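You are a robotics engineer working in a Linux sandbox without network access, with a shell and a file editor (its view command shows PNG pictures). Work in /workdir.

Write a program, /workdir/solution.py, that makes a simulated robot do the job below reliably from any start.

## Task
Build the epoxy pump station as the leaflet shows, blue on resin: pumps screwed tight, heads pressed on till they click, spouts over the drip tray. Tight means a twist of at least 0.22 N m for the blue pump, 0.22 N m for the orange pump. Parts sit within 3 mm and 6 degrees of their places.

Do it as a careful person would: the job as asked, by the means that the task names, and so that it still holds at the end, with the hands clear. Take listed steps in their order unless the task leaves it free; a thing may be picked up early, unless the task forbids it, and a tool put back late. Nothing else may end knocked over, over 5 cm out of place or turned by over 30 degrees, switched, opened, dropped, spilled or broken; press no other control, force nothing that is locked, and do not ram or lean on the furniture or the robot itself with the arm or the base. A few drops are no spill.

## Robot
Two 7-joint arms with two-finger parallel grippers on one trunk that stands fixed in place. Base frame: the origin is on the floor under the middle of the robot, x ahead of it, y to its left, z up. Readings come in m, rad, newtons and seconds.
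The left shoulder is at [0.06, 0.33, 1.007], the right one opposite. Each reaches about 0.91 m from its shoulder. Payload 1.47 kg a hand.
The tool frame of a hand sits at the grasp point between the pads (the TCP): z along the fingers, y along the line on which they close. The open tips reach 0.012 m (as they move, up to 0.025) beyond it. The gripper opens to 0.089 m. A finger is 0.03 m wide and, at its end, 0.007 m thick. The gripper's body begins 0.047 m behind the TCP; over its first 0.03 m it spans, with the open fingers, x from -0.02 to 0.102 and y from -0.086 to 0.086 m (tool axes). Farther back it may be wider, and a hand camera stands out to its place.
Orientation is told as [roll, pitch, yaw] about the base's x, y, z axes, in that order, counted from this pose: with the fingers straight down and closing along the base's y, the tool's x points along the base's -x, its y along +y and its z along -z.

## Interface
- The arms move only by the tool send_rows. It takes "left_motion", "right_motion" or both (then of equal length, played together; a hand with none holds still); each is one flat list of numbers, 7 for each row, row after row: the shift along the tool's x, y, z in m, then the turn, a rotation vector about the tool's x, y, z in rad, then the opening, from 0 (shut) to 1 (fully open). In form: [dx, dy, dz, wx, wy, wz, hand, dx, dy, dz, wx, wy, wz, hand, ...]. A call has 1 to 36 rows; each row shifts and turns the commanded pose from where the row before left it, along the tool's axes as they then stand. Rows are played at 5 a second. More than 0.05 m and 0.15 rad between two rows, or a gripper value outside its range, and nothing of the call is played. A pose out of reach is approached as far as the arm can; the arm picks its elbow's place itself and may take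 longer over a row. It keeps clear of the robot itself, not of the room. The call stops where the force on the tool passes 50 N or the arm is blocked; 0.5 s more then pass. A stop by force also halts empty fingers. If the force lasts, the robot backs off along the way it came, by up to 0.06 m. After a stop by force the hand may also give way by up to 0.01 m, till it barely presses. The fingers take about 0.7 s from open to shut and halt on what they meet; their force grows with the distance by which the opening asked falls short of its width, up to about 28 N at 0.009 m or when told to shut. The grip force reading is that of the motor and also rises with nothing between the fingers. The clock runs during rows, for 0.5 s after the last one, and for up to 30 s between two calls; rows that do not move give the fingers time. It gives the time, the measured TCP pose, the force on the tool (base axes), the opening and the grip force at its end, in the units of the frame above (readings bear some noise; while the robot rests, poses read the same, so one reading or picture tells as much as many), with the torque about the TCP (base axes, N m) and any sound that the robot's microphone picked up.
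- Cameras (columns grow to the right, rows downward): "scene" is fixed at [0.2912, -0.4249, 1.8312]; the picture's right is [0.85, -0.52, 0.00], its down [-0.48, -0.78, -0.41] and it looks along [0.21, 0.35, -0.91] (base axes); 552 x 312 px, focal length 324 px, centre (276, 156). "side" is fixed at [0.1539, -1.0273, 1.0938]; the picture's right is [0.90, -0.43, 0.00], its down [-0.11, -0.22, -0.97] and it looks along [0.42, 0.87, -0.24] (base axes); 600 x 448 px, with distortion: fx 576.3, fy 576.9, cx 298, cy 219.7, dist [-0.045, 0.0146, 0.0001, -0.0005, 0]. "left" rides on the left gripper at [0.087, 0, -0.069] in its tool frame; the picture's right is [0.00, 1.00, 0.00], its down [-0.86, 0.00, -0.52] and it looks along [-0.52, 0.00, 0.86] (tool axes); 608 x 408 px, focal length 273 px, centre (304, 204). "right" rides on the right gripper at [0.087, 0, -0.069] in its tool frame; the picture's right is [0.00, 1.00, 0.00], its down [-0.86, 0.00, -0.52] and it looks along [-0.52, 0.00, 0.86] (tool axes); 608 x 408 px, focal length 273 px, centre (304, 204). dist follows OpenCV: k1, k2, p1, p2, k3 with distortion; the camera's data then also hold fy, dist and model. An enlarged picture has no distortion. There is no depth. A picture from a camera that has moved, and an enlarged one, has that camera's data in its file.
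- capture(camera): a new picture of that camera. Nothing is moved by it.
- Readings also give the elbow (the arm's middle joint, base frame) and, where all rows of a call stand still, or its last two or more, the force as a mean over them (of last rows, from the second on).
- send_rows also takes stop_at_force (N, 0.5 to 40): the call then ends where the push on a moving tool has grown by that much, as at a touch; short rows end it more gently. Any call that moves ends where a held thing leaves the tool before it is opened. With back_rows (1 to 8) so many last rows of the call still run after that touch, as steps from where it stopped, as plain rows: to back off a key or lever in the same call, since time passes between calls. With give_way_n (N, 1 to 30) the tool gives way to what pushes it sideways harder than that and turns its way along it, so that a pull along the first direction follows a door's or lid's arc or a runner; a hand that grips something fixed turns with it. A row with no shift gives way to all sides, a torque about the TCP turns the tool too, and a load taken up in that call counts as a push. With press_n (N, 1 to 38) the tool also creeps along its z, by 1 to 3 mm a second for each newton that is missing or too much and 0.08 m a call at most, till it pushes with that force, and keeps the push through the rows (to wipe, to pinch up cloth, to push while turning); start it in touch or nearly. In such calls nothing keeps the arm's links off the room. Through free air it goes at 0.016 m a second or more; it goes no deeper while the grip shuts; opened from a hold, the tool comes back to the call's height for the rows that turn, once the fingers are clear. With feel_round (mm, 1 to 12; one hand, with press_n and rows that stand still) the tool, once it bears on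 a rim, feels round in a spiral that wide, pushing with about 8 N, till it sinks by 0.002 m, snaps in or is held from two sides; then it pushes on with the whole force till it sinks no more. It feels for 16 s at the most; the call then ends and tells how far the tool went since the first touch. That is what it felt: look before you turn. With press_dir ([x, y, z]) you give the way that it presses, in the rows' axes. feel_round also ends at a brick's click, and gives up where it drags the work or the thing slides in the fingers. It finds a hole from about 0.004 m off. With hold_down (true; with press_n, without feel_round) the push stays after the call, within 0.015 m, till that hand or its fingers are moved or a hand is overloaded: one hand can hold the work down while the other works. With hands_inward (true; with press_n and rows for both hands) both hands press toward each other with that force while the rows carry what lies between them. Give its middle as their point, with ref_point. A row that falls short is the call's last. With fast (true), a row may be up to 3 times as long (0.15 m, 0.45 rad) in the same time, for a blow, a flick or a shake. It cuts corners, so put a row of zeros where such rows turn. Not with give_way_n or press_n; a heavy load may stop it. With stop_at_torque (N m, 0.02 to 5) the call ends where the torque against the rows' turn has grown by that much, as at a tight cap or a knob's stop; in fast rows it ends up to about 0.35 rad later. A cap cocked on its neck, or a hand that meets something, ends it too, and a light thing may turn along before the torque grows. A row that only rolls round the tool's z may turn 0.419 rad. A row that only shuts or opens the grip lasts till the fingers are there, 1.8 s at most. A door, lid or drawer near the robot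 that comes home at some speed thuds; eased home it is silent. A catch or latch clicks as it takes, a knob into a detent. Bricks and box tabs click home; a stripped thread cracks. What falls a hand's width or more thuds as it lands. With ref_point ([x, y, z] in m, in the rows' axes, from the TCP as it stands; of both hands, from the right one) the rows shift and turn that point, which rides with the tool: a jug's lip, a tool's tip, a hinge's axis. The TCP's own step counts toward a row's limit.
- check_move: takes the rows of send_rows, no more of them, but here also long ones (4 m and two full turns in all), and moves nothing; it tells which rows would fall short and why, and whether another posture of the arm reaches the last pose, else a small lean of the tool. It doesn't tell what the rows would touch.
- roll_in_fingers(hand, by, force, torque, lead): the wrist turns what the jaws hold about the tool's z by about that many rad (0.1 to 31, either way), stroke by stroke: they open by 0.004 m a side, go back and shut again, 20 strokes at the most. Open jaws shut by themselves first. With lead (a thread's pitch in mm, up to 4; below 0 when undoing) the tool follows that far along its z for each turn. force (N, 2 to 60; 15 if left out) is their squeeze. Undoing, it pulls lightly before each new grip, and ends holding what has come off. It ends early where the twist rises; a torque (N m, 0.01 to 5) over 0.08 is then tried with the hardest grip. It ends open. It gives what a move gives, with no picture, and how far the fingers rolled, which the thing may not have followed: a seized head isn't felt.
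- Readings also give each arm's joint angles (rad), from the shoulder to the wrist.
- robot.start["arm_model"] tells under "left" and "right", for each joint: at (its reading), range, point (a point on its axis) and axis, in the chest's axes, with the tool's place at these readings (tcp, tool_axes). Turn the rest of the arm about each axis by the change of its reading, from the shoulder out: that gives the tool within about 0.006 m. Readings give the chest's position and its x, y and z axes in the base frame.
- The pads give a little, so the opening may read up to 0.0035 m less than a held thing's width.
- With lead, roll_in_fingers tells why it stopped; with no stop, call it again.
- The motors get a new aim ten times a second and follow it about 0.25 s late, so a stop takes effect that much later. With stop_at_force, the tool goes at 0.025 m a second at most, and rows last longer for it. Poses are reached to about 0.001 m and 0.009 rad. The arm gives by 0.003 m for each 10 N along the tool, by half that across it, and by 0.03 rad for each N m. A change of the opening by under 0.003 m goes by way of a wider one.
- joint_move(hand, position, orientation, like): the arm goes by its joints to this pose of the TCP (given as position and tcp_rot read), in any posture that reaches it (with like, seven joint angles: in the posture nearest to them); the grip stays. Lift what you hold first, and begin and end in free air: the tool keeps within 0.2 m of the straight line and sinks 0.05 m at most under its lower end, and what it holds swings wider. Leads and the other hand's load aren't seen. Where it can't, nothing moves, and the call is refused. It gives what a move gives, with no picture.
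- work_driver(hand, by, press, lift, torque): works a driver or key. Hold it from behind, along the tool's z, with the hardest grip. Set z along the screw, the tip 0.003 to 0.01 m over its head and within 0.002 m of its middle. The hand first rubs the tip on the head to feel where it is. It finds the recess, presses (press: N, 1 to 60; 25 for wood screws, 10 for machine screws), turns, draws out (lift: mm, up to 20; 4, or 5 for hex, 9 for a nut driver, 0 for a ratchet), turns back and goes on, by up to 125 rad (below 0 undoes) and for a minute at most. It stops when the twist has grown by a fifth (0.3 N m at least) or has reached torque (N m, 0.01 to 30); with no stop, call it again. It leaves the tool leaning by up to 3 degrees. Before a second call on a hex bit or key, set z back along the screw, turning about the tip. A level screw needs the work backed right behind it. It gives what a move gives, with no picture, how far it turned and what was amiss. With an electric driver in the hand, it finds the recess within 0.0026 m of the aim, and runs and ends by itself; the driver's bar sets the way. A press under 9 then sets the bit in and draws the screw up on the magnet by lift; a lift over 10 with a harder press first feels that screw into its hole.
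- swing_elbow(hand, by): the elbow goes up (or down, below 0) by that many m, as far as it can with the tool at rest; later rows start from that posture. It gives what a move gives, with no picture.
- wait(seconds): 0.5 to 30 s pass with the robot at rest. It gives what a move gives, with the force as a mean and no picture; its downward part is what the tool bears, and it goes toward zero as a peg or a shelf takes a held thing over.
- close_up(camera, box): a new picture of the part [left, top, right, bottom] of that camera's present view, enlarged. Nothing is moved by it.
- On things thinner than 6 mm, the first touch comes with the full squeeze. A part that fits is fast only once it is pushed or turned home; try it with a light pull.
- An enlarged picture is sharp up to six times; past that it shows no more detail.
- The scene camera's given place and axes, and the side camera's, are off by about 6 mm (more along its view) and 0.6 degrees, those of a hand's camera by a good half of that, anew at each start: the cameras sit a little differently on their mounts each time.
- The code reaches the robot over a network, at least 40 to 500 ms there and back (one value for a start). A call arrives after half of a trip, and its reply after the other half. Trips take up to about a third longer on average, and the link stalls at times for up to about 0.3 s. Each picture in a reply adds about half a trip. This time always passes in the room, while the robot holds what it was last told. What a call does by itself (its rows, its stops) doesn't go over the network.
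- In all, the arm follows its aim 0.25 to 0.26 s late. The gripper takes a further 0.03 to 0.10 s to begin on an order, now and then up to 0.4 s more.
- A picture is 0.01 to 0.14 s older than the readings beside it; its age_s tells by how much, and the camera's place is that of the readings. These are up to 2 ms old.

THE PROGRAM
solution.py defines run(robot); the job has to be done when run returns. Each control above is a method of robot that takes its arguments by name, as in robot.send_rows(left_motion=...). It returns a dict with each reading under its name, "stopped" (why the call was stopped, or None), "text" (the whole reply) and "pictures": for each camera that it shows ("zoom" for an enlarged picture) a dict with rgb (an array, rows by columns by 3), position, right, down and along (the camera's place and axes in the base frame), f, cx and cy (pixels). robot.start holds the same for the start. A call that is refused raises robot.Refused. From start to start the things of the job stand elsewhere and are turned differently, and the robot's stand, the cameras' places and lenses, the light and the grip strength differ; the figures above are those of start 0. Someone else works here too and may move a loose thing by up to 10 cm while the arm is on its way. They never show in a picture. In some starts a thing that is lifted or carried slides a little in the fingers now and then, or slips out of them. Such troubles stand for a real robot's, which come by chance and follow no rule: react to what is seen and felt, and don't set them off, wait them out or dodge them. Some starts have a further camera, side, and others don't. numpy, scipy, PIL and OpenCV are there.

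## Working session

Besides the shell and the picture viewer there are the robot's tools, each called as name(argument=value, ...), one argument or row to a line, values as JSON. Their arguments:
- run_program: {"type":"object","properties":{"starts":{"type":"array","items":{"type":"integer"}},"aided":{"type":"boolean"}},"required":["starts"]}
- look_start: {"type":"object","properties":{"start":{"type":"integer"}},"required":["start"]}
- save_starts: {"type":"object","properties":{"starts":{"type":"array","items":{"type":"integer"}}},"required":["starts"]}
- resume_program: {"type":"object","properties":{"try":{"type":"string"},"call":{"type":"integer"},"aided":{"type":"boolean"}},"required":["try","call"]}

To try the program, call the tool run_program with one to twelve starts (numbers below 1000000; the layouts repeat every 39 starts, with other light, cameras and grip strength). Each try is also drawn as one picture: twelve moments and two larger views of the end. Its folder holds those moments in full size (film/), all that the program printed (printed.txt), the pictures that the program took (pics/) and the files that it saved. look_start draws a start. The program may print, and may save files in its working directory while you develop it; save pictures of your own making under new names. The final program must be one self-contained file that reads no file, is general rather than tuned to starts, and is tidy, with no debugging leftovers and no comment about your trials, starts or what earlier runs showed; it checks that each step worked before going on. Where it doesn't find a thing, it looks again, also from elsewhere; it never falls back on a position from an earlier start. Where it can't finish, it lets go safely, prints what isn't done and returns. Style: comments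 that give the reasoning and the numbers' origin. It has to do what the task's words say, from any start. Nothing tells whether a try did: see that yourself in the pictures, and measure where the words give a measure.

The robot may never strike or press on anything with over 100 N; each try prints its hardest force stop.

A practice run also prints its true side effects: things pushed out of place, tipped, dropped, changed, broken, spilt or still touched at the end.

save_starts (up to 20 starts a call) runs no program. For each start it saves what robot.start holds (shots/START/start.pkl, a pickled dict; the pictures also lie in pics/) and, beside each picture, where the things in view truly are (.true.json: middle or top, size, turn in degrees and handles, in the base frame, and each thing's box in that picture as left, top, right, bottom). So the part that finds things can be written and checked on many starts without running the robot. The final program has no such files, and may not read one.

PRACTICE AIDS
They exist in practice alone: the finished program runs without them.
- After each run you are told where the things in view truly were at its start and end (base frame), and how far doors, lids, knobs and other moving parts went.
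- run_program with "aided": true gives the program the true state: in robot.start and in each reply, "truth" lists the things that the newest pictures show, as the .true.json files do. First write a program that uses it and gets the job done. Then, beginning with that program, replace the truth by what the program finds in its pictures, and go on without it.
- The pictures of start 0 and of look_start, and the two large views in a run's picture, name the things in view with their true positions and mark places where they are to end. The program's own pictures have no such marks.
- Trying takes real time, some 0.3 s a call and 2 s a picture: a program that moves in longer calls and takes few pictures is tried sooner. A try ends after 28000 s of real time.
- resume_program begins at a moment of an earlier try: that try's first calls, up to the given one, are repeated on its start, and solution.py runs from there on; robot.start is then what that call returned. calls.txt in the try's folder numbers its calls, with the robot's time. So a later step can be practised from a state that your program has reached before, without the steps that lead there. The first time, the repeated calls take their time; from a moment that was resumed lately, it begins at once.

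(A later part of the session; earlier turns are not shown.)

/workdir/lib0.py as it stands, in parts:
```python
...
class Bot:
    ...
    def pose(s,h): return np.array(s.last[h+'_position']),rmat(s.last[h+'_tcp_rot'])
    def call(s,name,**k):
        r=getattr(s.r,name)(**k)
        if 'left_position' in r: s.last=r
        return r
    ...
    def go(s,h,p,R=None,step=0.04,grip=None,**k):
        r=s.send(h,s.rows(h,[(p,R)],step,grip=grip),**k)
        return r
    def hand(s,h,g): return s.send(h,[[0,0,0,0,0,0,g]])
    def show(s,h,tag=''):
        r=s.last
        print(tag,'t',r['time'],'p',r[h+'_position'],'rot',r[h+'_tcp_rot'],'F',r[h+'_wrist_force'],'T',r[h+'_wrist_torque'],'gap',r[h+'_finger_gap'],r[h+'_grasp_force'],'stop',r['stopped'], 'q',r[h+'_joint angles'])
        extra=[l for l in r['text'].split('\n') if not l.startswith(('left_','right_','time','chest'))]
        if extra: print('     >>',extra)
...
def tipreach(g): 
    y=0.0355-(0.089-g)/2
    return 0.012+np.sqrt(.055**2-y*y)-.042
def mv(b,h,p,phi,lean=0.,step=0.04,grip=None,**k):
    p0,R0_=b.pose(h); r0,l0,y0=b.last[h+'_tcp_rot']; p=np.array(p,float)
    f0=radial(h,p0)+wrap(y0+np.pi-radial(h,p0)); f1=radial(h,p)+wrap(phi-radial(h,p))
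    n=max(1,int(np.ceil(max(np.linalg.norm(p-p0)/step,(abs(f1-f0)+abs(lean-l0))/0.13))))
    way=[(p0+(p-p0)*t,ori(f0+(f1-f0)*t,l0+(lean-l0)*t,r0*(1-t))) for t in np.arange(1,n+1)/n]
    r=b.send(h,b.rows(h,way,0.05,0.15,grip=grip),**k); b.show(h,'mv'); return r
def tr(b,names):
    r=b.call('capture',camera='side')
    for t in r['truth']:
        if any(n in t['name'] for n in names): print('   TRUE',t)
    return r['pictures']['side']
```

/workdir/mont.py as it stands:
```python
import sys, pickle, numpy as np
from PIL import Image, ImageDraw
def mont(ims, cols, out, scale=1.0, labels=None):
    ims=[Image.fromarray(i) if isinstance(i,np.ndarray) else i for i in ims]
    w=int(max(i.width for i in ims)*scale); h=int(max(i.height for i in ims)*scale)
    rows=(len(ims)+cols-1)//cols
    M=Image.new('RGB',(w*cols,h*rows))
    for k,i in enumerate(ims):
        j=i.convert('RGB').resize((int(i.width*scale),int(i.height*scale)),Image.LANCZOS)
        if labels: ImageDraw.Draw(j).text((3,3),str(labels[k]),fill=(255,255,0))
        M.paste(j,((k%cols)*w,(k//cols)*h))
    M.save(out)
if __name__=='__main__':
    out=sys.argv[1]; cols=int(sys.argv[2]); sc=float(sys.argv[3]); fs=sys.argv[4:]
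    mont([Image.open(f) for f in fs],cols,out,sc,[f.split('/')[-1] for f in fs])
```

View /workdir/tmp/a.png

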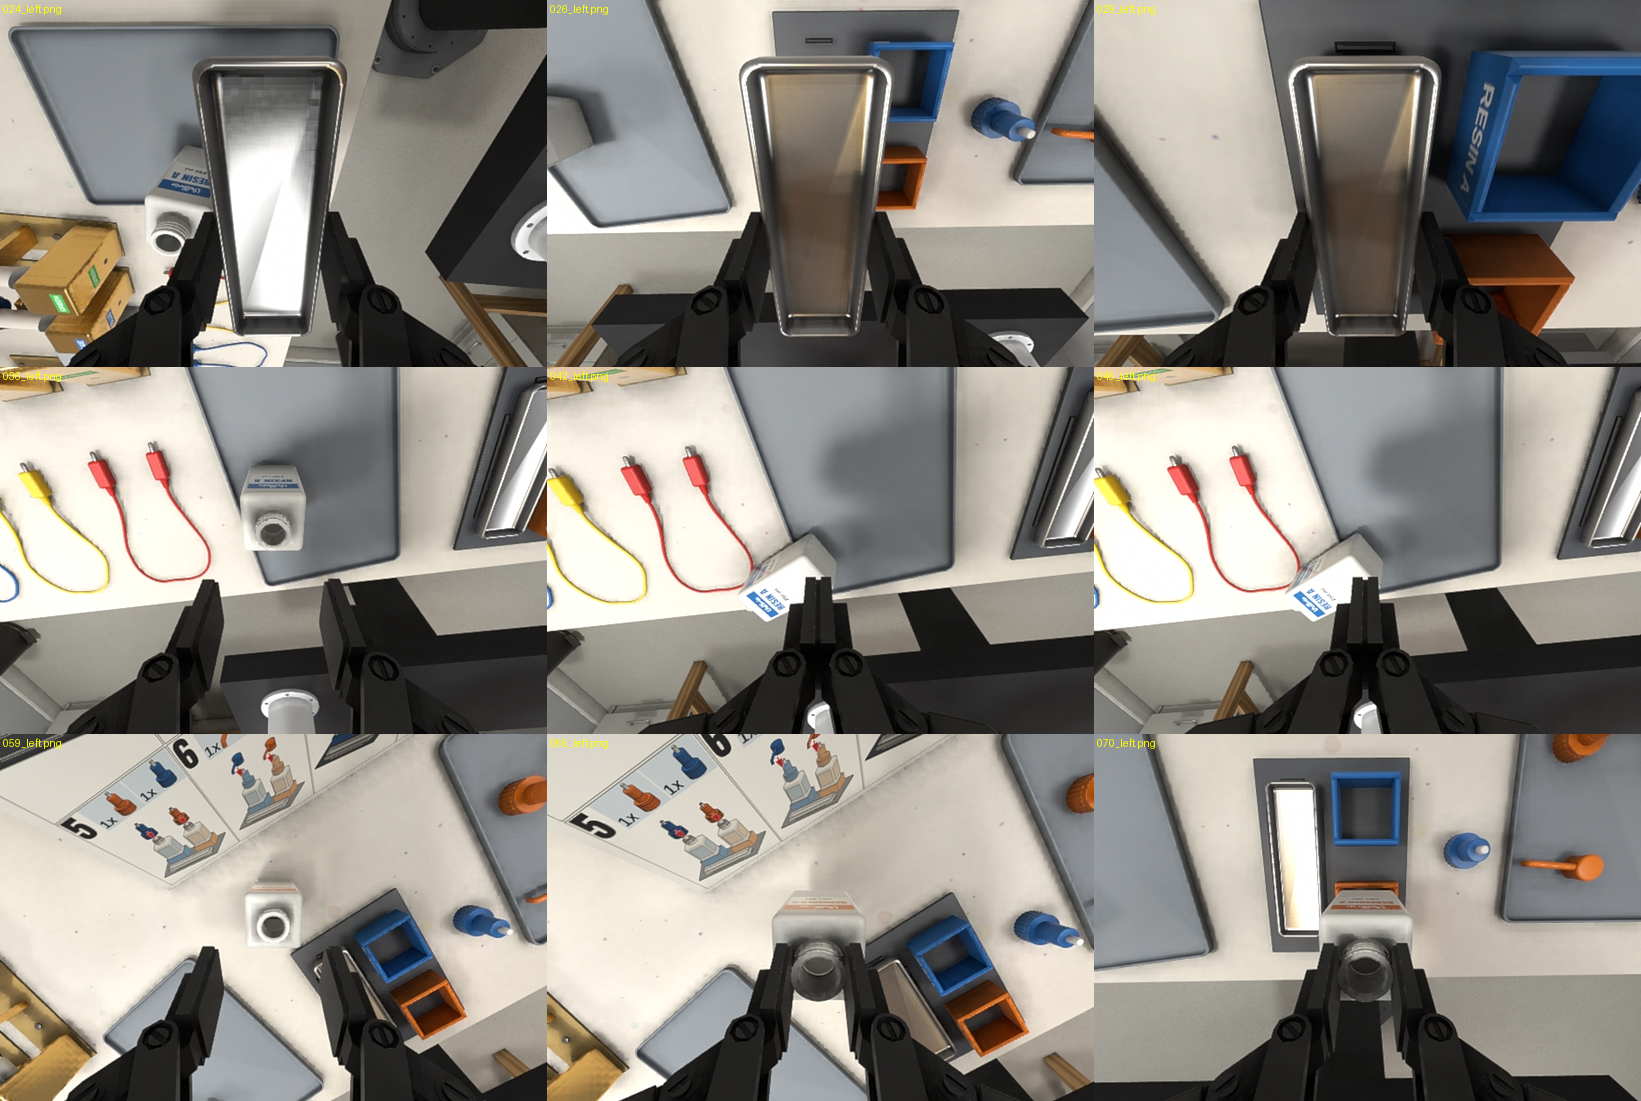

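View /workdir/tmp/b.png

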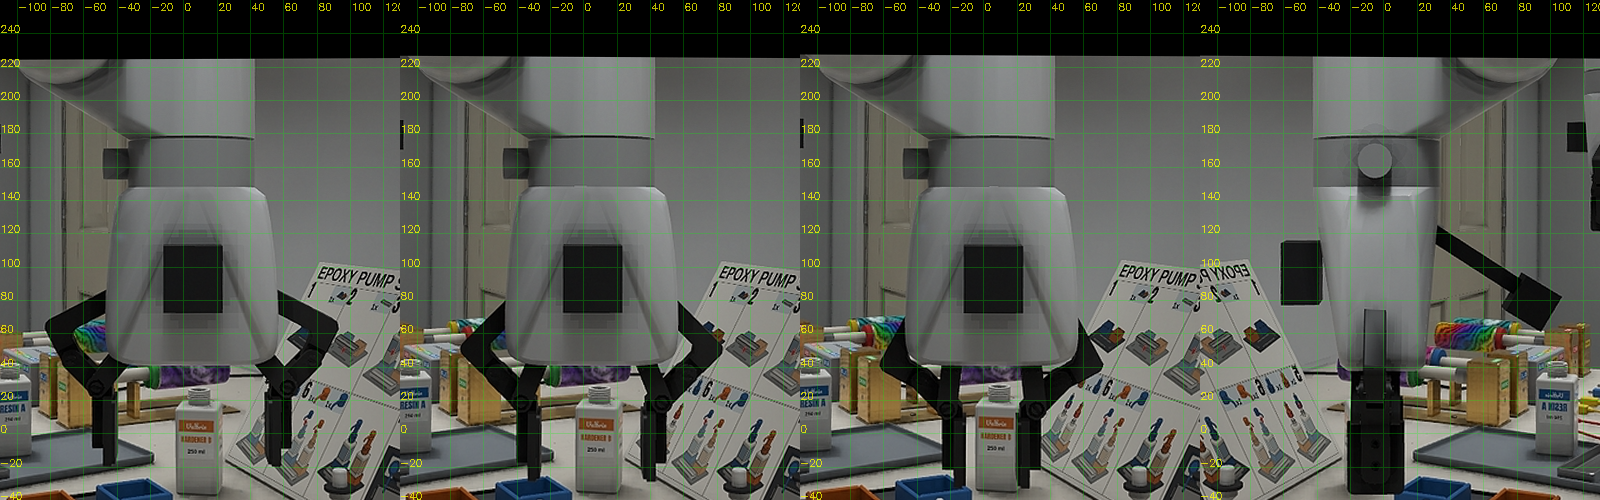

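```bash
cd /workdir; cat > exp.py <<'E'
def run(robot):
    b=Bot(robot); h='left'; b.grip[h]=0
    p,R=b.pose(h)
    for k in range(1,9):
        b.go(h,p+[0,0,.01*k]); b.show(h); tr(b,['resin'])
        if b.last['left_finger_gap']<.01: break
    b.call('wait',seconds=1); tr(b,['resin'])
E
sed -i "s/, 'q',r\[h+'_joint angles'\])/)/; s/if not l.startswith(('left_','right_','time','chest'))/if not l.startswith(('left_','right_','time','chest')) and 'joints allow' not in l and l!=r['stopped']/" lib0.py
cat lib0.py exp.py > solution.py
```

```text
(no output)
```

resume_program(
  try="005_start0",
  call=31,
  aided=true,
)

```text
start 0: the program ran to its end; ended at 61 s after 8 calls; force stops 0; side effects: none; picture: runs/006_start0/film.png
truly, at the start (base frame, m): pump stand middle [0.531, -0.013, 0.761], turned 179.0 degrees; steel drip tray middle [0.474, 0.241, 0.752], turned -83.0 degrees; resin dispenser bottle middle [0.547, 0.298, 0.805], turned 82.0 degrees; dip tube middle [0.634, -0.35, 0.807], turned -90.0 degrees; hardener dispenser bottle middle [0.708, 0.043, 0.801], turned 55.0 degrees; dip tube middle [0.704, -0.351, 0.807], turned -90.0 degrees; blue pump middle [0.542, -0.154, 0.771], turned -57.0 degrees; blue pump head middle [0.615, -0.534, 0.752], turned -54.0 degrees; orange pump middle [0.646, -0.257, 0.775], turned 73.0 degrees; orange pump head middle [0.525, -0.256, 0.756], turned 175.0 degrees; bottle tray middle [0.558, 0.252, 0.746], turned -83.0 degrees; red lead middle [0.486, 0.453, 0.743]; red plug middle [0.59, 0.42, 0.747], turned -90.0 degrees
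truly, at the end (base frame, m): pump stand middle [0.531, -0.013, 0.761], turned 179.0 degrees; steel drip tray middle [0.531, 0.026, 0.757], turned -1.0 degrees; resin dispenser bottle middle [0.551, 0.296, 0.805], turned 84.0 degrees; dip tube middle [0.634, -0.35, 0.807], turned -90.0 degrees; hardener dispenser bottle middle [0.708, 0.043, 0.801], turned 55.0 degrees; dip tube middle [0.704, -0.351, 0.807], turned -90.0 degrees; blue pump middle [0.542, -0.154, 0.771], turned -57.0 degrees; blue pump head middle [0.615, -0.534, 0.752], turned -54.0 degrees; orange pump middle [0.646, -0.257, 0.775], turned 73.0 degrees; orange pump head middle [0.525, -0.256, 0.756], turned 175.0 degrees; bottle tray middle [0.558, 0.252, 0.746], turned -83.0 degrees; red plug middle [0.59, 0.42, 0.747], turned -90.0 degrees; red lead middle [0.486, 0.453, 0.743]; red plug middle [0.59, 0.486, 0.747], turned -90.0 degrees; yellow plug middle [0.59, 0.568, 0.747], turned -90.0 degrees; yellow lead middle [0.486, 0.601, 0.743]
 t 54.9 p [0.5472, 0.2969, 0.8866] rot [0.004, 0.002, 3.003] F [1.1, -0.7, -1.0] T [0.03, -0.02, 0.02] gap 0.0265 28.2 stop None
   TRUE {'name': 'resin dispenser bottle', 'centre': [0.546, 0.297, 0.816], 'size': [0.052, 0.052, 0.123], 'yaw': 82.0, 'tilt': 0, 'foot_top_z': [0.754, 0.877]}
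 t 56.4 p [0.5472, 0.2982, 0.8978] rot [0.002, 0.002, 3.003] F [0.3, -0.7, 0.0] T [-0.05, -0.01, 0.0] gap 0.0191 2.5 stop None
   TRUE {'name': 'resin dispenser bottle', 'centre': [0.551, 0.296, 0.805], 'size': [0.052, 0.052, 0.123], 'yaw': 84.0, 'tilt': 0, 'foot_top_z': [0.744, 0.867]}
 t 58.0 p [0.5469, 0.2981, 0.898] rot [0.002, 0.0, 3.003] F [-0.1, 0.9, 0.1] T [0.0, -0.05, -0.03] gap 0.0 20.4 stop stopped in row 1 (left hand): the held thing left the tool; the commanded pose is now the measured one
   TRUE {'name': 'resin dispenser bottle', 'centre': [0.551, 0.296, 0.805], 'size': [0.052, 0.052, 0.123], 'yaw': 84.0, 'tilt': 0, 'foot_top_z': [0.744, 0.867]}
   TRUE {'name': 'resin dispenser bottle', 'centre': [0.551, 0.296, 0.805], 'size': [0.052, 0.052, 0.123], 'yaw': 84.0, 'tilt': 0, 'foot_top_z': [0.744, 0.867]}
```

```bash
cd /workdir; tail -3 runs/006_start0/calls.txt; cat > exp.py <<'E'
def run(robot):
    b=Bot(robot); out=[]
    D=np.radians; G=lambda g:g/0.089
    a=D(179); U=np.array([np.cos(a),np.sin(a),0]);V=np.array([-np.sin(a),np.cos(a),0]); S=np.array([.531,-.013,0])
    Z=np.array([0,0,1.])
    h='left'; b.hand(h,G(.05))
    for P,z0,yaw,u in [([.551,.296,0],.744,84,-.05),([.708,.043,0],.74,55,.05)]:
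        P=np.array(P); z=z0+.108+tipreach(.028); phi=D(yaw-90); lean=0 if u<0 else 0.3
        off=-np.array([np.cos(phi),np.sin(phi),0])*np.sin(lean)*.015+Z*.003*(lean>0)
        mv(b,h,P+off+Z*.92,phi,lean,grip=G(.05)); mv(b,h,P+off+Z*z,phi,lean,stop_at_force=5); b.hand(h,0); b.show(h)
        mv(b,h,P+off+Z*(z+.06),phi,lean,step=.005);b.call('wait',seconds=.5);b.show(h)
        T=S+u*U+.035*V; off=-np.array([1,0,0])*np.sin(lean)*.015+Z*.003*(lean>0)
        if u>0: mv(b,h,np.array([.6,.07,z+.06]),D(-1),lean); mv(b,h,np.array([.48,.07,z+.06]),D(-1),lean)
        mv(b,h,T+off+Z*(z+.06),D(-1),lean); b.call('capture',camera=h);tr(b,['bottle'])
        mv(b,h,T+off+Z*(z-.003),D(-1),lean,step=.003,stop_at_force=8)
        b.hand(h,G(.05)); mv(b,h,T+Z*.98,D(-1)); tr(b,['bottle','stand'])
    mv(b,h,[.35,.4,1.05],0)
    h='right'
    for P,u in [([.634,-.35,0],-.05),([.704,-.351,0],.05)]:
        P=np.array(P); z=.744+.1145+tipreach(.012); phi=D(30)
        mv(b,h,P+Z*.95,phi,grip=G(.035)); mv(b,h,P+Z*z,phi,stop_at_force=5); b.hand(h,0); b.show(h)
        mv(b,h,P+Z*(z+.045),phi,step=.005)
        T=S+u*U+.035*V
        mv(b,h,(T+P)/2+Z*(z+.14),phi); mv(b,h,T+Z*(z+.14),phi); b.call('capture',camera=h)
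        mv(b,h,T+Z*(z+.005),phi,step=.005,stop_at_force=4)
        b.hand(h,G(.035)); mv(b,h,T+Z*.98,phi); tr(b,['tube','stand'])
    P=np.array([.542,-.154,0]); z=.74+.005+tipreach(.036); phi=D(-60); T=S-.05*U+.035*V
    mv(b,h,P+Z*.95,phi,grip=G(.05)); mv(b,h,P+Z*(z+.04),phi);mv(b,h,P+Z*z,phi,stop_at_force=5); b.hand(h,0); b.show(h)
    mv(b,h,P+Z*(z+.045),phi,step=.005); mv(b,h,P+Z*(z+.16),phi); phi=D(150); mv(b,h,T+Z*(z+.16),phi); b.call('capture',camera=h); tr(b,['blue pump'])
    mv(b,h,T+Z*(z+.10),phi,step=.002,stop_at_force=5); b.call('capture',camera=h);tr(b,['blue pump'])
E
cat lib0.py exp.py > solution.py
```

```text
37 58.3 s capture
38 60.3 s wait
39 60.6 s capture
```

resume_program(
  try="006_start0",
  call=38,
  aided=true,
)

```text
start 0: the program ran to its end; ended at 197 s after 62 calls; force stops 0; side effects: pumps pump resin is still touched; picture: runs/007_start0/film.png
truly, at the start (base frame, m): pump stand middle [0.531, -0.013, 0.761], turned 179.0 degrees; steel drip tray middle [0.474, 0.241, 0.752], turned -83.0 degrees; resin dispenser bottle middle [0.547, 0.298, 0.805], turned 82.0 degrees; dip tube middle [0.634, -0.35, 0.807], turned -90.0 degrees; hardener dispenser bottle middle [0.708, 0.043, 0.801], turned 55.0 degrees; dip tube middle [0.704, -0.351, 0.807], turned -90.0 degrees; blue pump middle [0.542, -0.154, 0.771], turned -57.0 degrees; blue pump head middle [0.615, -0.534, 0.752], turned -54.0 degrees; orange pump middle [0.646, -0.257, 0.775], turned 73.0 degrees; orange pump head middle [0.525, -0.256, 0.756], turned 175.0 degrees; bottle tray middle [0.558, 0.252, 0.746], turned -83.0 degrees; red lead middle [0.486, 0.453, 0.743]; red plug middle [0.59, 0.42, 0.747], turned -90.0 degrees
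truly, at the end (base frame, m): pump stand middle [0.531, -0.013, 0.761], turned 179.0 degrees; steel drip tray middle [0.531, 0.026, 0.757], turned -1.0 degrees; resin dispenser bottle middle [0.622, 0.28, 0.77], turned 77.0 degrees; dip tube middle [0.63, -0.046, 0.776], turned -83.0 degrees; hardener dispenser bottle middle [0.48, -0.048, 0.81], turned 89.0 degrees; dip tube middle [0.48, -0.047, 0.825], turned -90.0 degrees; blue pump middle [0.582, -0.049, 0.873], turned 153.0 degrees; blue pump head middle [0.615, -0.534, 0.752], turned -54.0 degrees; orange pump middle [0.646, -0.257, 0.775], turned 73.0 degrees; orange pump head middle [0.525, -0.256, 0.756], turned 175.0 degrees; pump tray middle [0.604, -0.3, 0.76], turned -90.0 degrees; pump station leaflet middle [0.877, -0.074, 0.873], turned -94.0 degrees; bottle tray middle [0.558, 0.252, 0.746], turned -83.0 degrees; red lead middle [0.486, 0.453, 0.743]; red plug middle [0.59, 0.42, 0.747], turned -90.0 degrees; yellow lead middle [0.486, 0.601, 0.743]
2, -0.047, 0.9017] rot [0.002, 0.002, -2.618] F [-1.1, -0.2, 0.7] T [-0.01, 0.01, 0.01] gap 0.0121 27.8 stop stopped in row 27 (right hand): the force on the tool changed by as much as was asked; the commanded pose now lies on the row's line, as far along as the tool got
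mv t 166.4 p [0.4805, -0.0474, 0.9786] rot [-0.005, 0.005, -2.616] F [-0.7, 0.7, 0.1] T [-0.04, 0.02, -0.03] gap 0.0345 0.0 stop None
   TRUE {'name': 'pump stand', 'centre': [0.531, -0.013, 0.761], 'size': [0.21, 0.16, 0.043], 'yaw': 179.0, 'tilt': 0, 'foot_top_z': [0.74, 0.783]}
   TRUE {'name': 'dip tube', 'centre': [0.63, -0.046, 0.776], 'size': [0.026, 0.026, 0.127], 'yaw': -83.0, 'tilt': 120, 'foot_top_z': [0.732, 0.82]}
   TRUE {'name': 'dip tube', 'centre': [0.48, -0.047, 0.825], 'size': [0.026, 0.026, 0.127], 'yaw': -90.0, 'tilt': 0, 'foot_top_z': [0.762, 0.889]}
mv t 170.3 p [0.5416, -0.1549, 0.9509] rot [0.005, 0.0, 2.091] F [0.8, -1.0, 1.1] T [0.02, 0.0, 0.0] gap 0.0501 0.0 stop None
mv t 172.0 p [0.5416, -0.1541, 0.811] rot [0.002, 0.004, 2.096] F [0.6, -0.3, 0.3] T [0.0, 0.01, 0.01] gap 0.0501 0.2 stop None
mv t 174.5 p [0.5426, -0.1539, 0.7682] rot [-0.005, -0.002, 2.096] F [-0.5, 0.5, -0.3] T [0.0, 0.01, 0.0] gap 0.0501 0.1 stop None
 t 176.3 p [0.5424, -0.154, 0.7682] rot [-0.005, -0.002, 2.096] F [0.2, 0.0, -0.1] T [-0.02, 0.04, -0.04] gap 0.0368 28.2 stop None
mv t 179.1 p [0.5429, -0.1536, 0.8139] rot [0.005, -0.005, 2.096] F [-0.2, -0.2, -0.3] T [-0.01, 0.01, -0.02] gap 0.0368 27.9 stop None
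mv t 180.5 p [0.541, -0.1542, 0.9283] rot [0.0, 0.004, 2.094] F [-0.1, 0.2, -1.0] T [0.0, 0.01, 0.01] gap 0.0368 27.8 stop None
mv t 187.2 p [0.5813, -0.0489, 0.9293] rot [0.0, 0.003, -0.529] F [0.3, 0.4, 0.3] T [0.01, -0.03, 0.04] gap 0.0368 27.6 stop None
   TRUE {'name': 'blue pump', 'centre': [0.582, -0.049, 0.932], 'size': [0.037, 0.037, 0.062], 'yaw': 153.0, 'tilt': 0, 'foot_top_z': [0.901, 0.963]}
   TRUE {'name': 'blue pump head', 'centre': [0.615, -0.534, 0.752], 'size': [0.028, 0.079, 0.024], 'yaw': -54.0, 'tilt': 0, 'foot_top_z': [0.74, 0.764]}
mv t 195.4 p [0.5817, -0.0485, 0.8697] rot [0.0, -0.007, -0.524] F [0.1, -0.3, 0.0] T [0.0, 0.0, -0.01] gap 0.0368 27.6 stop None
   TRUE {'name': 'blue pump', 'centre': [0.582, -0.049, 0.873], 'size': [0.037, 0.037, 0.062], 'yaw': 153.0, 'tilt': 0, 'foot_top_z': [0.842, 0.904]}
   TRUE {'name': 'blue pump head', 'centre': [0.615, -0.534, 0.752], 'size': [0.028, 0.079, 0.024], 'yaw': -54.0, 'tilt': 0, 'foot_top_z': [0.74, 0.764]}
```

```bash
cd /workdir; head -24 runs/007_start0/printed.txt | cut -c1-220; sed -n 38,60p runs/007_start0/calls.txt | tr '\n' ';'
```

```text
mv t 62.4 p [0.5522, 0.2964, 0.9201] rot [0.0, 0.0, 3.038] F [0.0, 0.1, -0.3] T [0.0, 0.06, 0.03] gap 0.0497 0.2 stop None
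mv t 65.0 p [0.5511, 0.2965, 0.8765] rot [0.001, 0.0, 3.037] F [0.1, 0.9, -0.2] T [0.0, -0.03, -0.03] gap 0.0497 0.1 stop None
 t 66.4 p [0.5509, 0.2965, 0.8766] rot [0.001, 0.002, 3.037] F [-0.4, -0.4, 0.2] T [0.0, -0.02, -0.01] gap 0.0001 21.3 stop None
mv t 69.8 p [0.5502, 0.2959, 0.9368] rot [0.001, 0.002, 3.037] F [0.4, -0.4, -0.4] T [0.03, -0.01, 0.01] gap 0.0001 20.7 stop None
 t 71.2 p [0.5501, 0.2959, 0.9365] rot [0.001, 0.002, 3.037] F [-0.3, -0.1, -0.3] T [-0.01, -0.01, 0.02] gap 0.0001 20.9 stop None
mv t 74.0 p [0.5806, -0.0494, 0.9354] rot [0.0, -0.004, 3.123] F [0.0, 0.7, -0.8] T [0.03, 0.04, 0.01] gap 0.0001 21.0 stop None
   TRUE {'name': 'resin dispenser bottle', 'centre': [0.622, 0.28, 0.77], 'size': [0.052, 0.052, 0.123], 'yaw': 77.0, 'tilt': 90, 'foot_top_z': [0.744, 0.796]}
   TRUE {'name': 'hardener dispenser bottle', 'centre': [0.708, 0.043, 0.801], 'size': [0.052, 0.052, 0.123], 'yaw': 55.0, 'tilt': 0, 'foot_top_z': [0.74, 0.863]}
   TRUE {'name': 'bottle tray', 'centre': [0.558, 0.252, 0.746], 'size': [0.19, 0.29, 0.013], 'yaw': -83.0, 'tilt': 0, 'foot_top_z': [0.74, 0.753]}
mv t 80.0 p [0.58, -0.0489, 0.8745] rot [-0.002, -0.004, 3.123] F [0.0, 0.0, 0.3] T [0.03, -0.01, 0.02] gap 0.0001 20.6 stop None
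mv t 83.1 p [0.5805, -0.0493, 0.9805] rot [0.002, 0.004, 3.122] F [0.5, -0.3, -0.1] T [0.0, -0.02, -0.01] gap 0.0506 0.0 stop None
   TRUE {'name': 'pump stand', 'centre': [0.531, -0.013, 0.761], 'size': [0.21, 0.16, 0.043], 'yaw': 179.0, 'tilt': 0, 'foot_top_z': [0.74, 0.783]}
   TRUE {'name': 'resin dispenser bottle', 'centre': [0.622, 0.28, 0.77], 'size': [0.052, 0.052, 0.123], 'yaw': 77.0, 'tilt': 90, 'foot_top_z': [0.744, 0.796]}
   TRUE {'name': 'hardener dispenser bottle', 'centre': [0.708, 0.043, 0.801], 'size': [0.052, 0.052, 0.123], 'yaw': 55.0, 'tilt': 0, 'foot_top_z': [0.74, 0.863]}
   TRUE {'name': 'bottle tray', 'centre': [0.558, 0.252, 0.746], 'size': [0.19, 0.29, 0.013], 'yaw': -83.0, 'tilt': 0, 'foot_top_z': [0.74, 0.753]}
mv t 86.6 p [0.7029, 0.046, 0.923] rot [-0.005, 0.295, 2.533] F [-0.1, -1.1, -0.4] T [-0.01, -0.06, 0.0] gap 0.0506 0.0 stop None
mv t 90.1 p [0.7054, 0.0453, 0.877] rot [0.005, 0.304, 2.534] F [0.4, -0.8, -0.2] T [-0.02, -0.03, 0.01] gap 0.0506 0.1 stop None
 t 91.5 p [0.7053, 0.0452, 0.877] rot [0.003, 0.304, 2.534] F [-0.1, -0.9, -0.1] T [-0.02, 0.0, 0.01] gap 0.0268 27.9 stop None
mv t 94.7 p [0.7046, 0.046, 0.9353] rot [0.003, 0.304, 2.534] F [0.5, 0.6, -0.2] T [0.0, -0.02, 0.0] gap 0.0268 28.0 stop None
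 t 96.1 p [0.7046, 0.0459, 0.9353] rot [0.005, 0.304, 2.534] F [0.1, -0.1, -0.6] T [0.01, -0.04, 0.01] gap 0.0268 28.4 stop None
mv t 98.1 p [0.6004, 0.0716, 0.9324] rot [-0.002, 0.302, 3.117] F [-0.9, -0.3, -0.9] T [-0.02, 0.0, 0.01] gap 0.0268 28.1 stop None
mv t 99.8 p [0.4791, 0.0694, 0.9328] rot [-0.005, 0.298, 3.122] F [0.4, -0.5, 0.0] T [-0.03, 0.0, -0.01] gap 0.0268 28.7 stop None
mv t 101.4 p [0.4771, -0.0474, 0.9353] rot [-0.002, 0.304, 3.126] F [0.3, 0.5, -0.4] T [-0.01, -0.01, 0.0] gap 0.0268 27.7 stop None
   TRUE {'name': 'resin dispenser bottle', 'centre': [0.622, 0.28, 0.77], 'size': [0.052, 0.052, 0.123], 'yaw': 77.0, 'tilt': 90, 'foot_top_z': [0.744, 0.796]}
38 60.1 s wait;39 61.4 s send_rows;40 62.4 s send_rows;41 65.0 s send_rows;42 66.4 s send_rows;43 69.8 s send_rows;44 71.2 s wait;45 74.0 s send_rows;46 74.3 s capture;47 74.8 s capture;48 80.0 s send_rows;49 81.5 s send_rows;50 83.1 s send_rows;51 83.4 s capture;52 86.6 s send_rows;53 90.1 s send_rows;54 91.5 s send_rows;55 94.7 s send_rows;56 96.1 s wait;57 98.1 s send_rows;58 99.8 s send_rows;59 101.4 s send_rows;60 101.8 s capture;
```

```bash
cd /workdir; ls runs/007_start0/film runs/007_start0/pics | tr '\n' ' '; cat runs/006_start0/calls.txt | sed -n 28,39p | tr '\n' ';'; echo; sed -n 28,39p runs/007_start0/calls.txt | tr '\n' ';'; python3 mont.py tmp/a.png 3 0.9 $(ls runs/007_start0/film/*.png | head -5) $(ls runs/007_start0/pics/*.png | head -1)
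```

```text
runs/007_start0/film: 00_53s.png 01_65s.png 02_71s.png 03_87s.png 04_102s.png 05_108s.png 06_123s.png 07_132s.png 08_149s.png 09_167s.png 10_176s.png 11_197s.png  runs/007_start0/pics: 060_left.json 060_left.png 061_side.json 061_side.png 066_side.json 066_side.png 078_left.json 078_left.png 079_side.json 079_side.png 084_side.json 084_side.png 095_right.json 095_right.png 100_side.json 100_side.png 109_right.json 109_right.png 114_side.json 114_side.png 124_right.json 124_right.png 125_side.json 125_side.png 127_right.json 127_right.png 128_side.json 128_side.png 28 48.0 s send_rows;29 48.3 s capture;30 52.6 s send_rows;31 53.9 s send_rows;32 54.9 s send_rows;33 55.2 s capture;34 56.4 s send_rows;35 56.8 s capture;36 58.0 s send_rows;37 58.3 s capture;38 60.3 s wait;39 60.6 s capture;
28 48.0 s send_rows;29 48.3 s capture;30 52.6 s send_rows;31 53.9 s send_rows;32 54.9 s send_rows;33 55.2 s capture;34 56.4 s send_rows;35 56.8 s capture;36 58.0 s send_rows;37 58.2 s capture;38 60.1 s wait;39 61.4 s send_rows;
```

View /workdir/tmp/a.png

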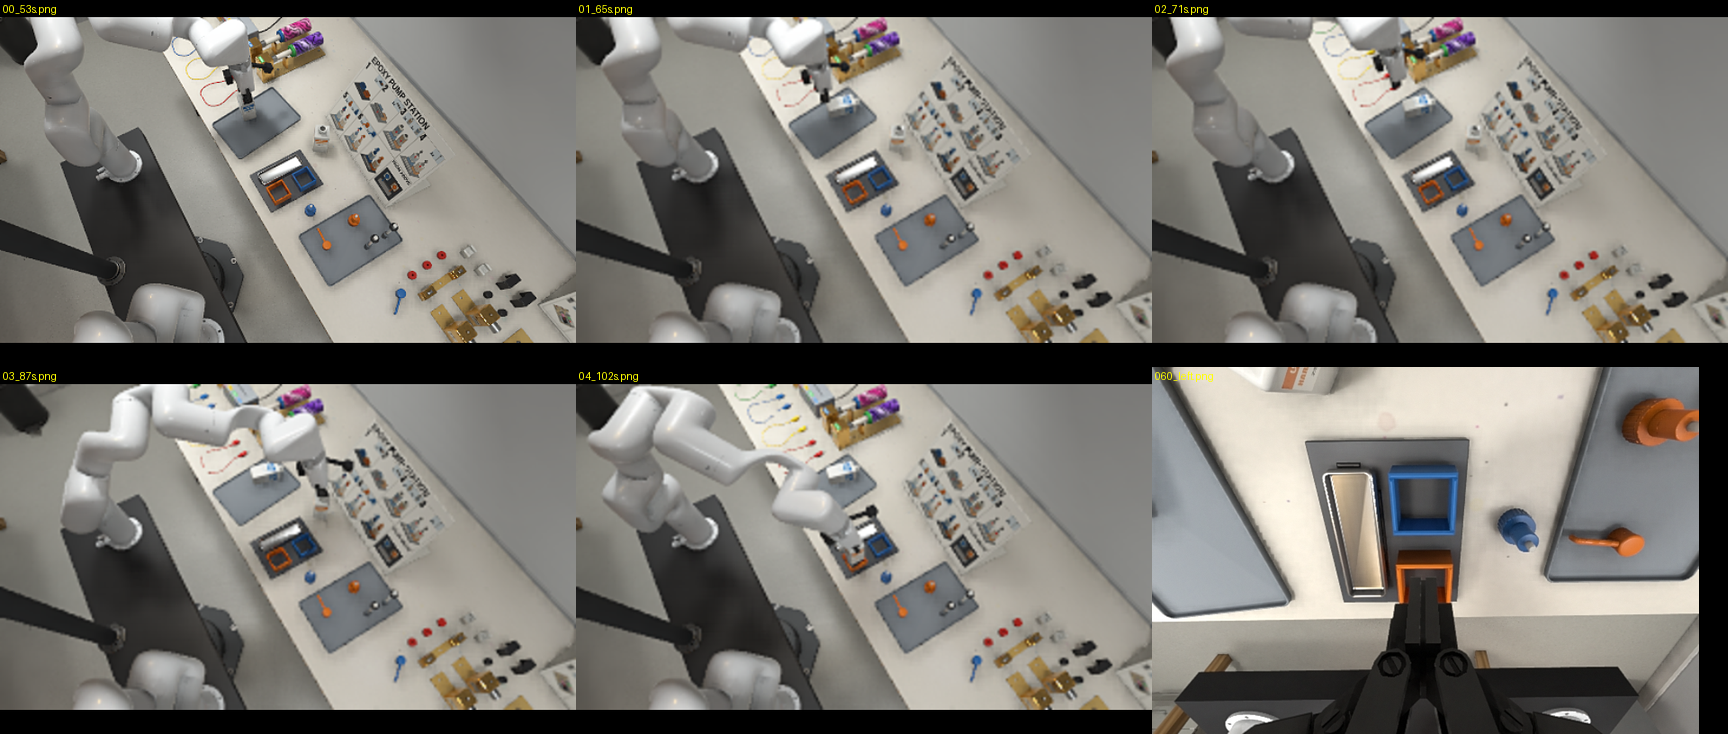

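```bash
cd /workdir; cat > exp.py <<'E'
def run(robot):
    b=Bot(robot); out=[]
    D=np.radians; G=lambda g:g/0.089
    Z=np.array([0,0,1.]); h='left'
    P=np.array([.547,.298,0]); z=.744+.123-.040; phi=D(-8)
    mv(b,h,P+Z*.93,phi,grip=G(.07)); mv(b,h,P+Z*z,phi,stop_at_force=5); b.hand(h,0); b.show(h)
    p,R=b.pose(h)
    for k in range(1,13):
        b.go(h,p+[0,0,.006*k]); b.show(h); tr(b,['resin'])
        if b.last['left_finger_gap']<.01: break
    b.call('wait',seconds=1); tr(b,['resin'])
E
cat lib0.py exp.py > solution.py
```

```text
(no output)
```

resume_program(
  try="005_start0",
  call=26,
  aided=true,
)

```text
start 0: the program ran to its end; ended at 76 s after 29 calls; force stops 0; side effects: pumps bottle resin is still touched; picture: runs/008_start0/film.png
truly, at the start (base frame, m): pump stand middle [0.531, -0.013, 0.761], turned 179.0 degrees; steel drip tray middle [0.474, 0.241, 0.752], turned -83.0 degrees; resin dispenser bottle middle [0.547, 0.298, 0.805], turned 82.0 degrees; dip tube middle [0.634, -0.35, 0.807], turned -90.0 degrees; hardener dispenser bottle middle [0.708, 0.043, 0.801], turned 55.0 degrees; dip tube middle [0.704, -0.351, 0.807], turned -90.0 degrees; blue pump middle [0.542, -0.154, 0.771], turned -57.0 degrees; blue pump head middle [0.615, -0.534, 0.752], turned -54.0 degrees; orange pump middle [0.646, -0.257, 0.775], turned 73.0 degrees; orange pump head middle [0.525, -0.256, 0.756], turned 175.0 degrees; bottle tray middle [0.558, 0.252, 0.746], turned -83.0 degrees; red lead middle [0.486, 0.453, 0.743]; red plug middle [0.59, 0.42, 0.747], turned -90.0 degrees
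truly, at the end (base frame, m): pump stand middle [0.531, -0.013, 0.761], turned 179.0 degrees; steel drip tray middle [0.531, 0.026, 0.757], turned -1.0 degrees; resin dispenser bottle middle [0.547, 0.297, 0.874], turned 82.0 degrees; dip tube middle [0.634, -0.35, 0.807], turned -90.0 degrees; hardener dispenser bottle middle [0.708, 0.043, 0.801], turned 55.0 degrees; dip tube middle [0.704, -0.351, 0.807], turned -90.0 degrees; blue pump middle [0.542, -0.154, 0.771], turned -57.0 degrees; blue pump head middle [0.615, -0.534, 0.752], turned -54.0 degrees; orange pump middle [0.646, -0.257, 0.775], turned 73.0 degrees; orange pump head middle [0.525, -0.256, 0.756], turned 175.0 degrees; bottle tray middle [0.558, 0.252, 0.746], turned -83.0 degrees; red plug middle [0.59, 0.42, 0.747], turned -90.0 degrees; red lead middle [0.486, 0.453, 0.743]; red plug middle [0.59, 0.486, 0.747], turned -90.0 degrees; yellow plug middle [0.59, 0.568, 0.747], turned -90.0 degrees; yellow lead middle [0.486, 0.601, 0.743]
op_z': [0.764, 0.888]}
 t 62.1 p [0.5475, 0.296, 0.8564] rot [-0.005, -0.001, 3.002] F [0.0, 0.0, -0.2] T [0.03, -0.01, 0.02] gap 0.052 27.7 stop None
   TRUE {'name': 'resin dispenser bottle', 'centre': [0.548, 0.296, 0.832], 'size': [0.052, 0.052, 0.123], 'yaw': 82.0, 'tilt': 1, 'foot_top_z': [0.77, 0.894]}
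 t 63.6 p [0.546, 0.2968, 0.8629] rot [-0.005, -0.001, 3.002] F [0.1, 0.0, -0.9] T [-0.02, -0.02, -0.01] gap 0.052 28.4 stop None
   TRUE {'name': 'resin dispenser bottle', 'centre': [0.546, 0.297, 0.839], 'size': [0.052, 0.052, 0.123], 'yaw': 82.0, 'tilt': 1, 'foot_top_z': [0.777, 0.901]}
 t 65.1 p [0.5471, 0.2962, 0.8678] rot [-0.005, -0.001, 3.002] F [0.2, 0.6, -0.3] T [-0.01, 0.02, -0.01] gap 0.052 27.6 stop None
   TRUE {'name': 'resin dispenser bottle', 'centre': [0.547, 0.296, 0.844], 'size': [0.052, 0.052, 0.123], 'yaw': 82.0, 'tilt': 1, 'foot_top_z': [0.782, 0.906]}
 t 66.7 p [0.5467, 0.2961, 0.8746] rot [-0.005, -0.001, 3.002] F [-0.5, -0.3, -0.5] T [0.0, 0.02, 0.02] gap 0.052 27.8 stop None
   TRUE {'name': 'resin dispenser bottle', 'centre': [0.547, 0.296, 0.851], 'size': [0.052, 0.052, 0.123], 'yaw': 82.0, 'tilt': 1, 'foot_top_z': [0.789, 0.912]}
 t 68.3 p [0.5472, 0.2971, 0.8801] rot [-0.005, -0.001, 3.002] F [-0.2, -0.3, -0.6] T [0.03, 0.01, 0.01] gap 0.052 27.8 stop None
   TRUE {'name': 'resin dispenser bottle', 'centre': [0.548, 0.297, 0.856], 'size': [0.052, 0.052, 0.123], 'yaw': 82.0, 'tilt': 1, 'foot_top_z': [0.794, 0.918]}
 t 69.8 p [0.5462, 0.2959, 0.8865] rot [-0.005, -0.001, 3.002] F [-0.8, 0.1, 0.1] T [0.01, 0.01, 0.0] gap 0.052 27.8 stop None
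   TRUE {'name': 'resin dispenser bottle', 'centre': [0.547, 0.296, 0.863], 'size': [0.052, 0.052, 0.123], 'yaw': 82.0, 'tilt': 1, 'foot_top_z': [0.801, 0.924]}
 t 71.4 p [0.5478, 0.2965, 0.8933] rot [0.0, -0.002, 3.002] F [0.1, -0.4, -0.5] T [0.01, 0.01, -0.02] gap 0.052 28.0 stop None
   TRUE {'name': 'resin dispenser bottle', 'centre': [0.547, 0.297, 0.869], 'size': [0.052, 0.052, 0.123], 'yaw': 82.0, 'tilt': 0, 'foot_top_z': [0.808, 0.931]}
 t 72.9 p [0.5469, 0.2973, 0.8983] rot [0.004, -0.002, 3.002] F [0.6, -0.1, -0.5] T [-0.03, 0.0, 0.04] gap 0.052 27.7 stop None
   TRUE {'name': 'resin dispenser bottle', 'centre': [0.547, 0.297, 0.874], 'size': [0.052, 0.052, 0.123], 'yaw': 82.0, 'tilt': 0, 'foot_top_z': [0.813, 0.936]}
   TRUE {'name': 'resin dispenser bottle', 'centre': [0.547, 0.297, 0.874], 'size': [0.052, 0.052, 0.123], 'yaw': 82.0, 'tilt': 0, 'foot_top_z': [0.813, 0.936]}
```

```bash
cd /workdir; cut -c1-200 runs/008*/printed.txt | sed -e "s/'size[^]]*\], //; s/resin dispenser //"
```

```text
mv t 48.0 p [0.5463, 0.2994, 0.929] rot [0.004, -0.005, 3.002] F [0.9, 0.5, -0.2] T [0.05, -0.03, -0.02] gap 0.0702 0.0 stop None
mv t 52.9 p [0.5467, 0.2967, 0.8262] rot [0.004, -0.005, 3.002] F [0.0, 0.0, 0.3] T [-0.03, 0.02, -0.04] gap 0.0702 0.1 stop None
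 t 54.9 p [0.5469, 0.2965, 0.8265] rot [-0.003, -0.001, 3.002] F [0.1, -1.1, -0.3] T [-0.02, -0.01, 0.02] gap 0.052 27.7 stop None
 t 55.9 p [0.5465, 0.2963, 0.8324] rot [-0.005, -0.001, 3.002] F [-0.1, 0.1, 0.1] T [-0.01, -0.02, -0.02] gap 0.052 27.8 stop None
   TRUE {'name': 'bottle', 'centre': [0.546, 0.297, 0.812], 'yaw': 82.0, 'tilt': 1, 'foot_top_z': [0.75, 0.873]}
 t 57.4 p [0.5472, 0.2968, 0.8392] rot [-0.005, -0.001, 3.002] F [-0.1, -0.7, -0.9] T [0.01, -0.02, 0.02] gap 0.052 0.4 stop None
   TRUE {'name': 'bottle', 'centre': [0.547, 0.297, 0.815], 'yaw': 82.0, 'tilt': 1, 'foot_top_z': [0.753, 0.877]}
 t 59.0 p [0.5471, 0.2968, 0.8448] rot [-0.005, -0.001, 3.002] F [0.6, -0.7, -0.3] T [0.03, -0.02, 0.04] gap 0.052 28.3 stop None
   TRUE {'name': 'bottle', 'centre': [0.547, 0.297, 0.821], 'yaw': 82.0, 'tilt': 1, 'foot_top_z': [0.759, 0.882]}
 t 60.6 p [0.5467, 0.2969, 0.8503] rot [-0.005, -0.001, 3.002] F [0.3, -0.4, -0.7] T [0.02, 0.01, 0.01] gap 0.052 28.1 stop None
   TRUE {'name': 'bottle', 'centre': [0.547, 0.297, 0.826], 'yaw': 82.0, 'tilt': 1, 'foot_top_z': [0.764, 0.888]}
 t 62.1 p [0.5475, 0.296, 0.8564] rot [-0.005, -0.001, 3.002] F [0.0, 0.0, -0.2] T [0.03, -0.01, 0.02] gap 0.052 27.7 stop None
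   TRUE {'name': 'bottle', 'centre': [0.548, 0.296, 0.832], 'yaw': 82.0, 'tilt': 1, 'foot_top_z': [0.77, 0.894]}
 t 63.6 p [0.546, 0.2968, 0.8629] rot [-0.005, -0.001, 3.002] F [0.1, 0.0, -0.9] T [-0.02, -0.02, -0.01] gap 0.052 28.4 stop None
   TRUE {'name': 'bottle', 'centre': [0.546, 0.297, 0.839], 'yaw': 82.0, 'tilt': 1, 'foot_top_z': [0.777, 0.901]}
 t 65.1 p [0.5471, 0.2962, 0.8678] rot [-0.005, -0.001, 3.002] F [0.2, 0.6, -0.3] T [-0.01, 0.02, -0.01] gap 0.052 27.6 stop None
   TRUE {'name': 'bottle', 'centre': [0.547, 0.296, 0.844], 'yaw': 82.0, 'tilt': 1, 'foot_top_z': [0.782, 0.906]}
 t 66.7 p [0.5467, 0.2961, 0.8746] rot [-0.005, -0.001, 3.002] F [-0.5, -0.3, -0.5] T [0.0, 0.02, 0.02] gap 0.052 27.8 stop None
   TRUE {'name': 'bottle', 'centre': [0.547, 0.296, 0.851], 'yaw': 82.0, 'tilt': 1, 'foot_top_z': [0.789, 0.912]}
 t 68.3 p [0.5472, 0.2971, 0.8801] rot [-0.005, -0.001, 3.002] F [-0.2, -0.3, -0.6] T [0.03, 0.01, 0.01] gap 0.052 27.8 stop None
   TRUE {'name': 'bottle', 'centre': [0.548, 0.297, 0.856], 'yaw': 82.0, 'tilt': 1, 'foot_top_z': [0.794, 0.918]}
 t 69.8 p [0.5462, 0.2959, 0.8865] rot [-0.005, -0.001, 3.002] F [-0.8, 0.1, 0.1] T [0.01, 0.01, 0.0] gap 0.052 27.8 stop None
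   TRUE {'name': 'bottle', 'centre': [0.547, 0.296, 0.863], 'yaw': 82.0, 'tilt': 1, 'foot_top_z': [0.801, 0.924]}
 t 71.4 p [0.5478, 0.2965, 0.8933] rot [0.0, -0.002, 3.002] F [0.1, -0.4, -0.5] T [0.01, 0.01, -0.02] gap 0.052 28.0 stop None
   TRUE {'name': 'bottle', 'centre': [0.547, 0.297, 0.869], 'yaw': 82.0, 'tilt': 0, 'foot_top_z': [0.808, 0.931]}
 t 72.9 p [0.5469, 0.2973, 0.8983] rot [0.004, -0.002, 3.002] F [0.6, -0.1, -0.5] T [-0.03, 0.0, 0.04] gap 0.052 27.7 stop None
   TRUE {'name': 'bottle', 'centre': [0.547, 0.297, 0.874], 'yaw': 82.0, 'tilt': 0, 'foot_top_z': [0.813, 0.936]}
   TRUE {'name': 'bottle', 'centre': [0.547, 0.297, 0.874], 'yaw': 82.0, 'tilt': 0, 'foot_top_z': [0.813, 0.936]}
```

```bash
cd /workdir; tail -2 runs/008_start0/calls.txt; cat > exp.py <<'E'
def run(robot):
    b=Bot(robot); out=[]
    D=np.radians; G=lambda g:g/0.089
    a=D(179); U=np.array([np.cos(a),np.sin(a),0]);V=np.array([-np.sin(a),np.cos(a),0]); S=np.array([.531,-.013,0])
    Z=np.array([0,0,1.])
    h='left'; b.grip[h]=0
    for P,z0,yaw,u in [([.551,.296,0],.744,84,-.05),([.708,.043,0],.74,55,.05)]:
        P=np.array(P); z=z0+.083; phi=D(yaw-90); lean=0 if u<0 else 0.2
        if u>0:
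          mv(b,h,P+Z*.92,phi,lean,grip=G(.07)); mv(b,h,P+Z*z,phi,lean,stop_at_force=5); b.hand(h,0); b.show(h)
          mv(b,h,P+Z*(z+.06),phi,lean,step=.005)
        T=S+u*U+.035*V
        if u>0: mv(b,h,np.array([.6,.07,z+.06]),D(-1),lean); mv(b,h,np.array([.48,.07,z+.06]),D(-1),lean)
        mv(b,h,T+Z*(z+.065),D(-1),lean); b.call('capture',camera=h);tr(b,['r bottle'])
        mv(b,h,T+Z*(z-.003),D(-1),lean,step=.003,stop_at_force=8)
        b.hand(h,G(.065)); mv(b,h,T+Z*.98,D(-1)); tr(b,['r bottle','stand'])
    mv(b,h,[.35,.4,1.05],0)
    h='right'
    for P,u in [([.634,-.35,0],-.05),([.704,-.351,0],.05)]:
        P=np.array(P); z=.744+.1145+tipreach(.012); phi=D(30)
        mv(b,h,P+Z*.95,phi,grip=G(.035)); mv(b,h,P+Z*z,phi,stop_at_force=5); b.hand(h,0); b.show(h)
        mv(b,h,P+Z*(z+.045),phi,step=.005)
        T=S+u*U+.035*V
        mv(b,h,(T+P)/2+Z*(z+.14),phi); mv(b,h,T+Z*(z+.14),phi); b.call('capture',camera=h)
        mv(b,h,T+Z*(z+.005),phi,step=.005,stop_at_force=4)
        b.hand(h,G(.035)); mv(b,h,T+Z*.98,phi); tr(b,['tube','stand'])
    P=np.array([.542,-.154,0]); z=.74+.005+tipreach(.036); phi=D(-60); T=S-.05*U+.035*V
    mv(b,h,P+Z*.95,phi,grip=G(.05)); mv(b,h,P+Z*(z+.04),phi);mv(b,h,P+Z*z,phi,stop_at_force=5); b.hand(h,0); b.show(h)
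    mv(b,h,P+Z*(z+.045),phi,step=.005); mv(b,h,P+Z*(z+.16),phi); phi=D(150); mv(b,h,T+Z*(z+.16),phi); b.call('capture',camera=h); tr(b,['blue pump'])
    mv(b,h,T+Z*(z+.10),phi,step=.002,stop_at_force=5); b.call('capture',camera=h);tr(b,['blue pump'])
E
cat lib0.py exp.py > solution.py
```

```text
54 75.2 s wait
55 75.6 s capture
```

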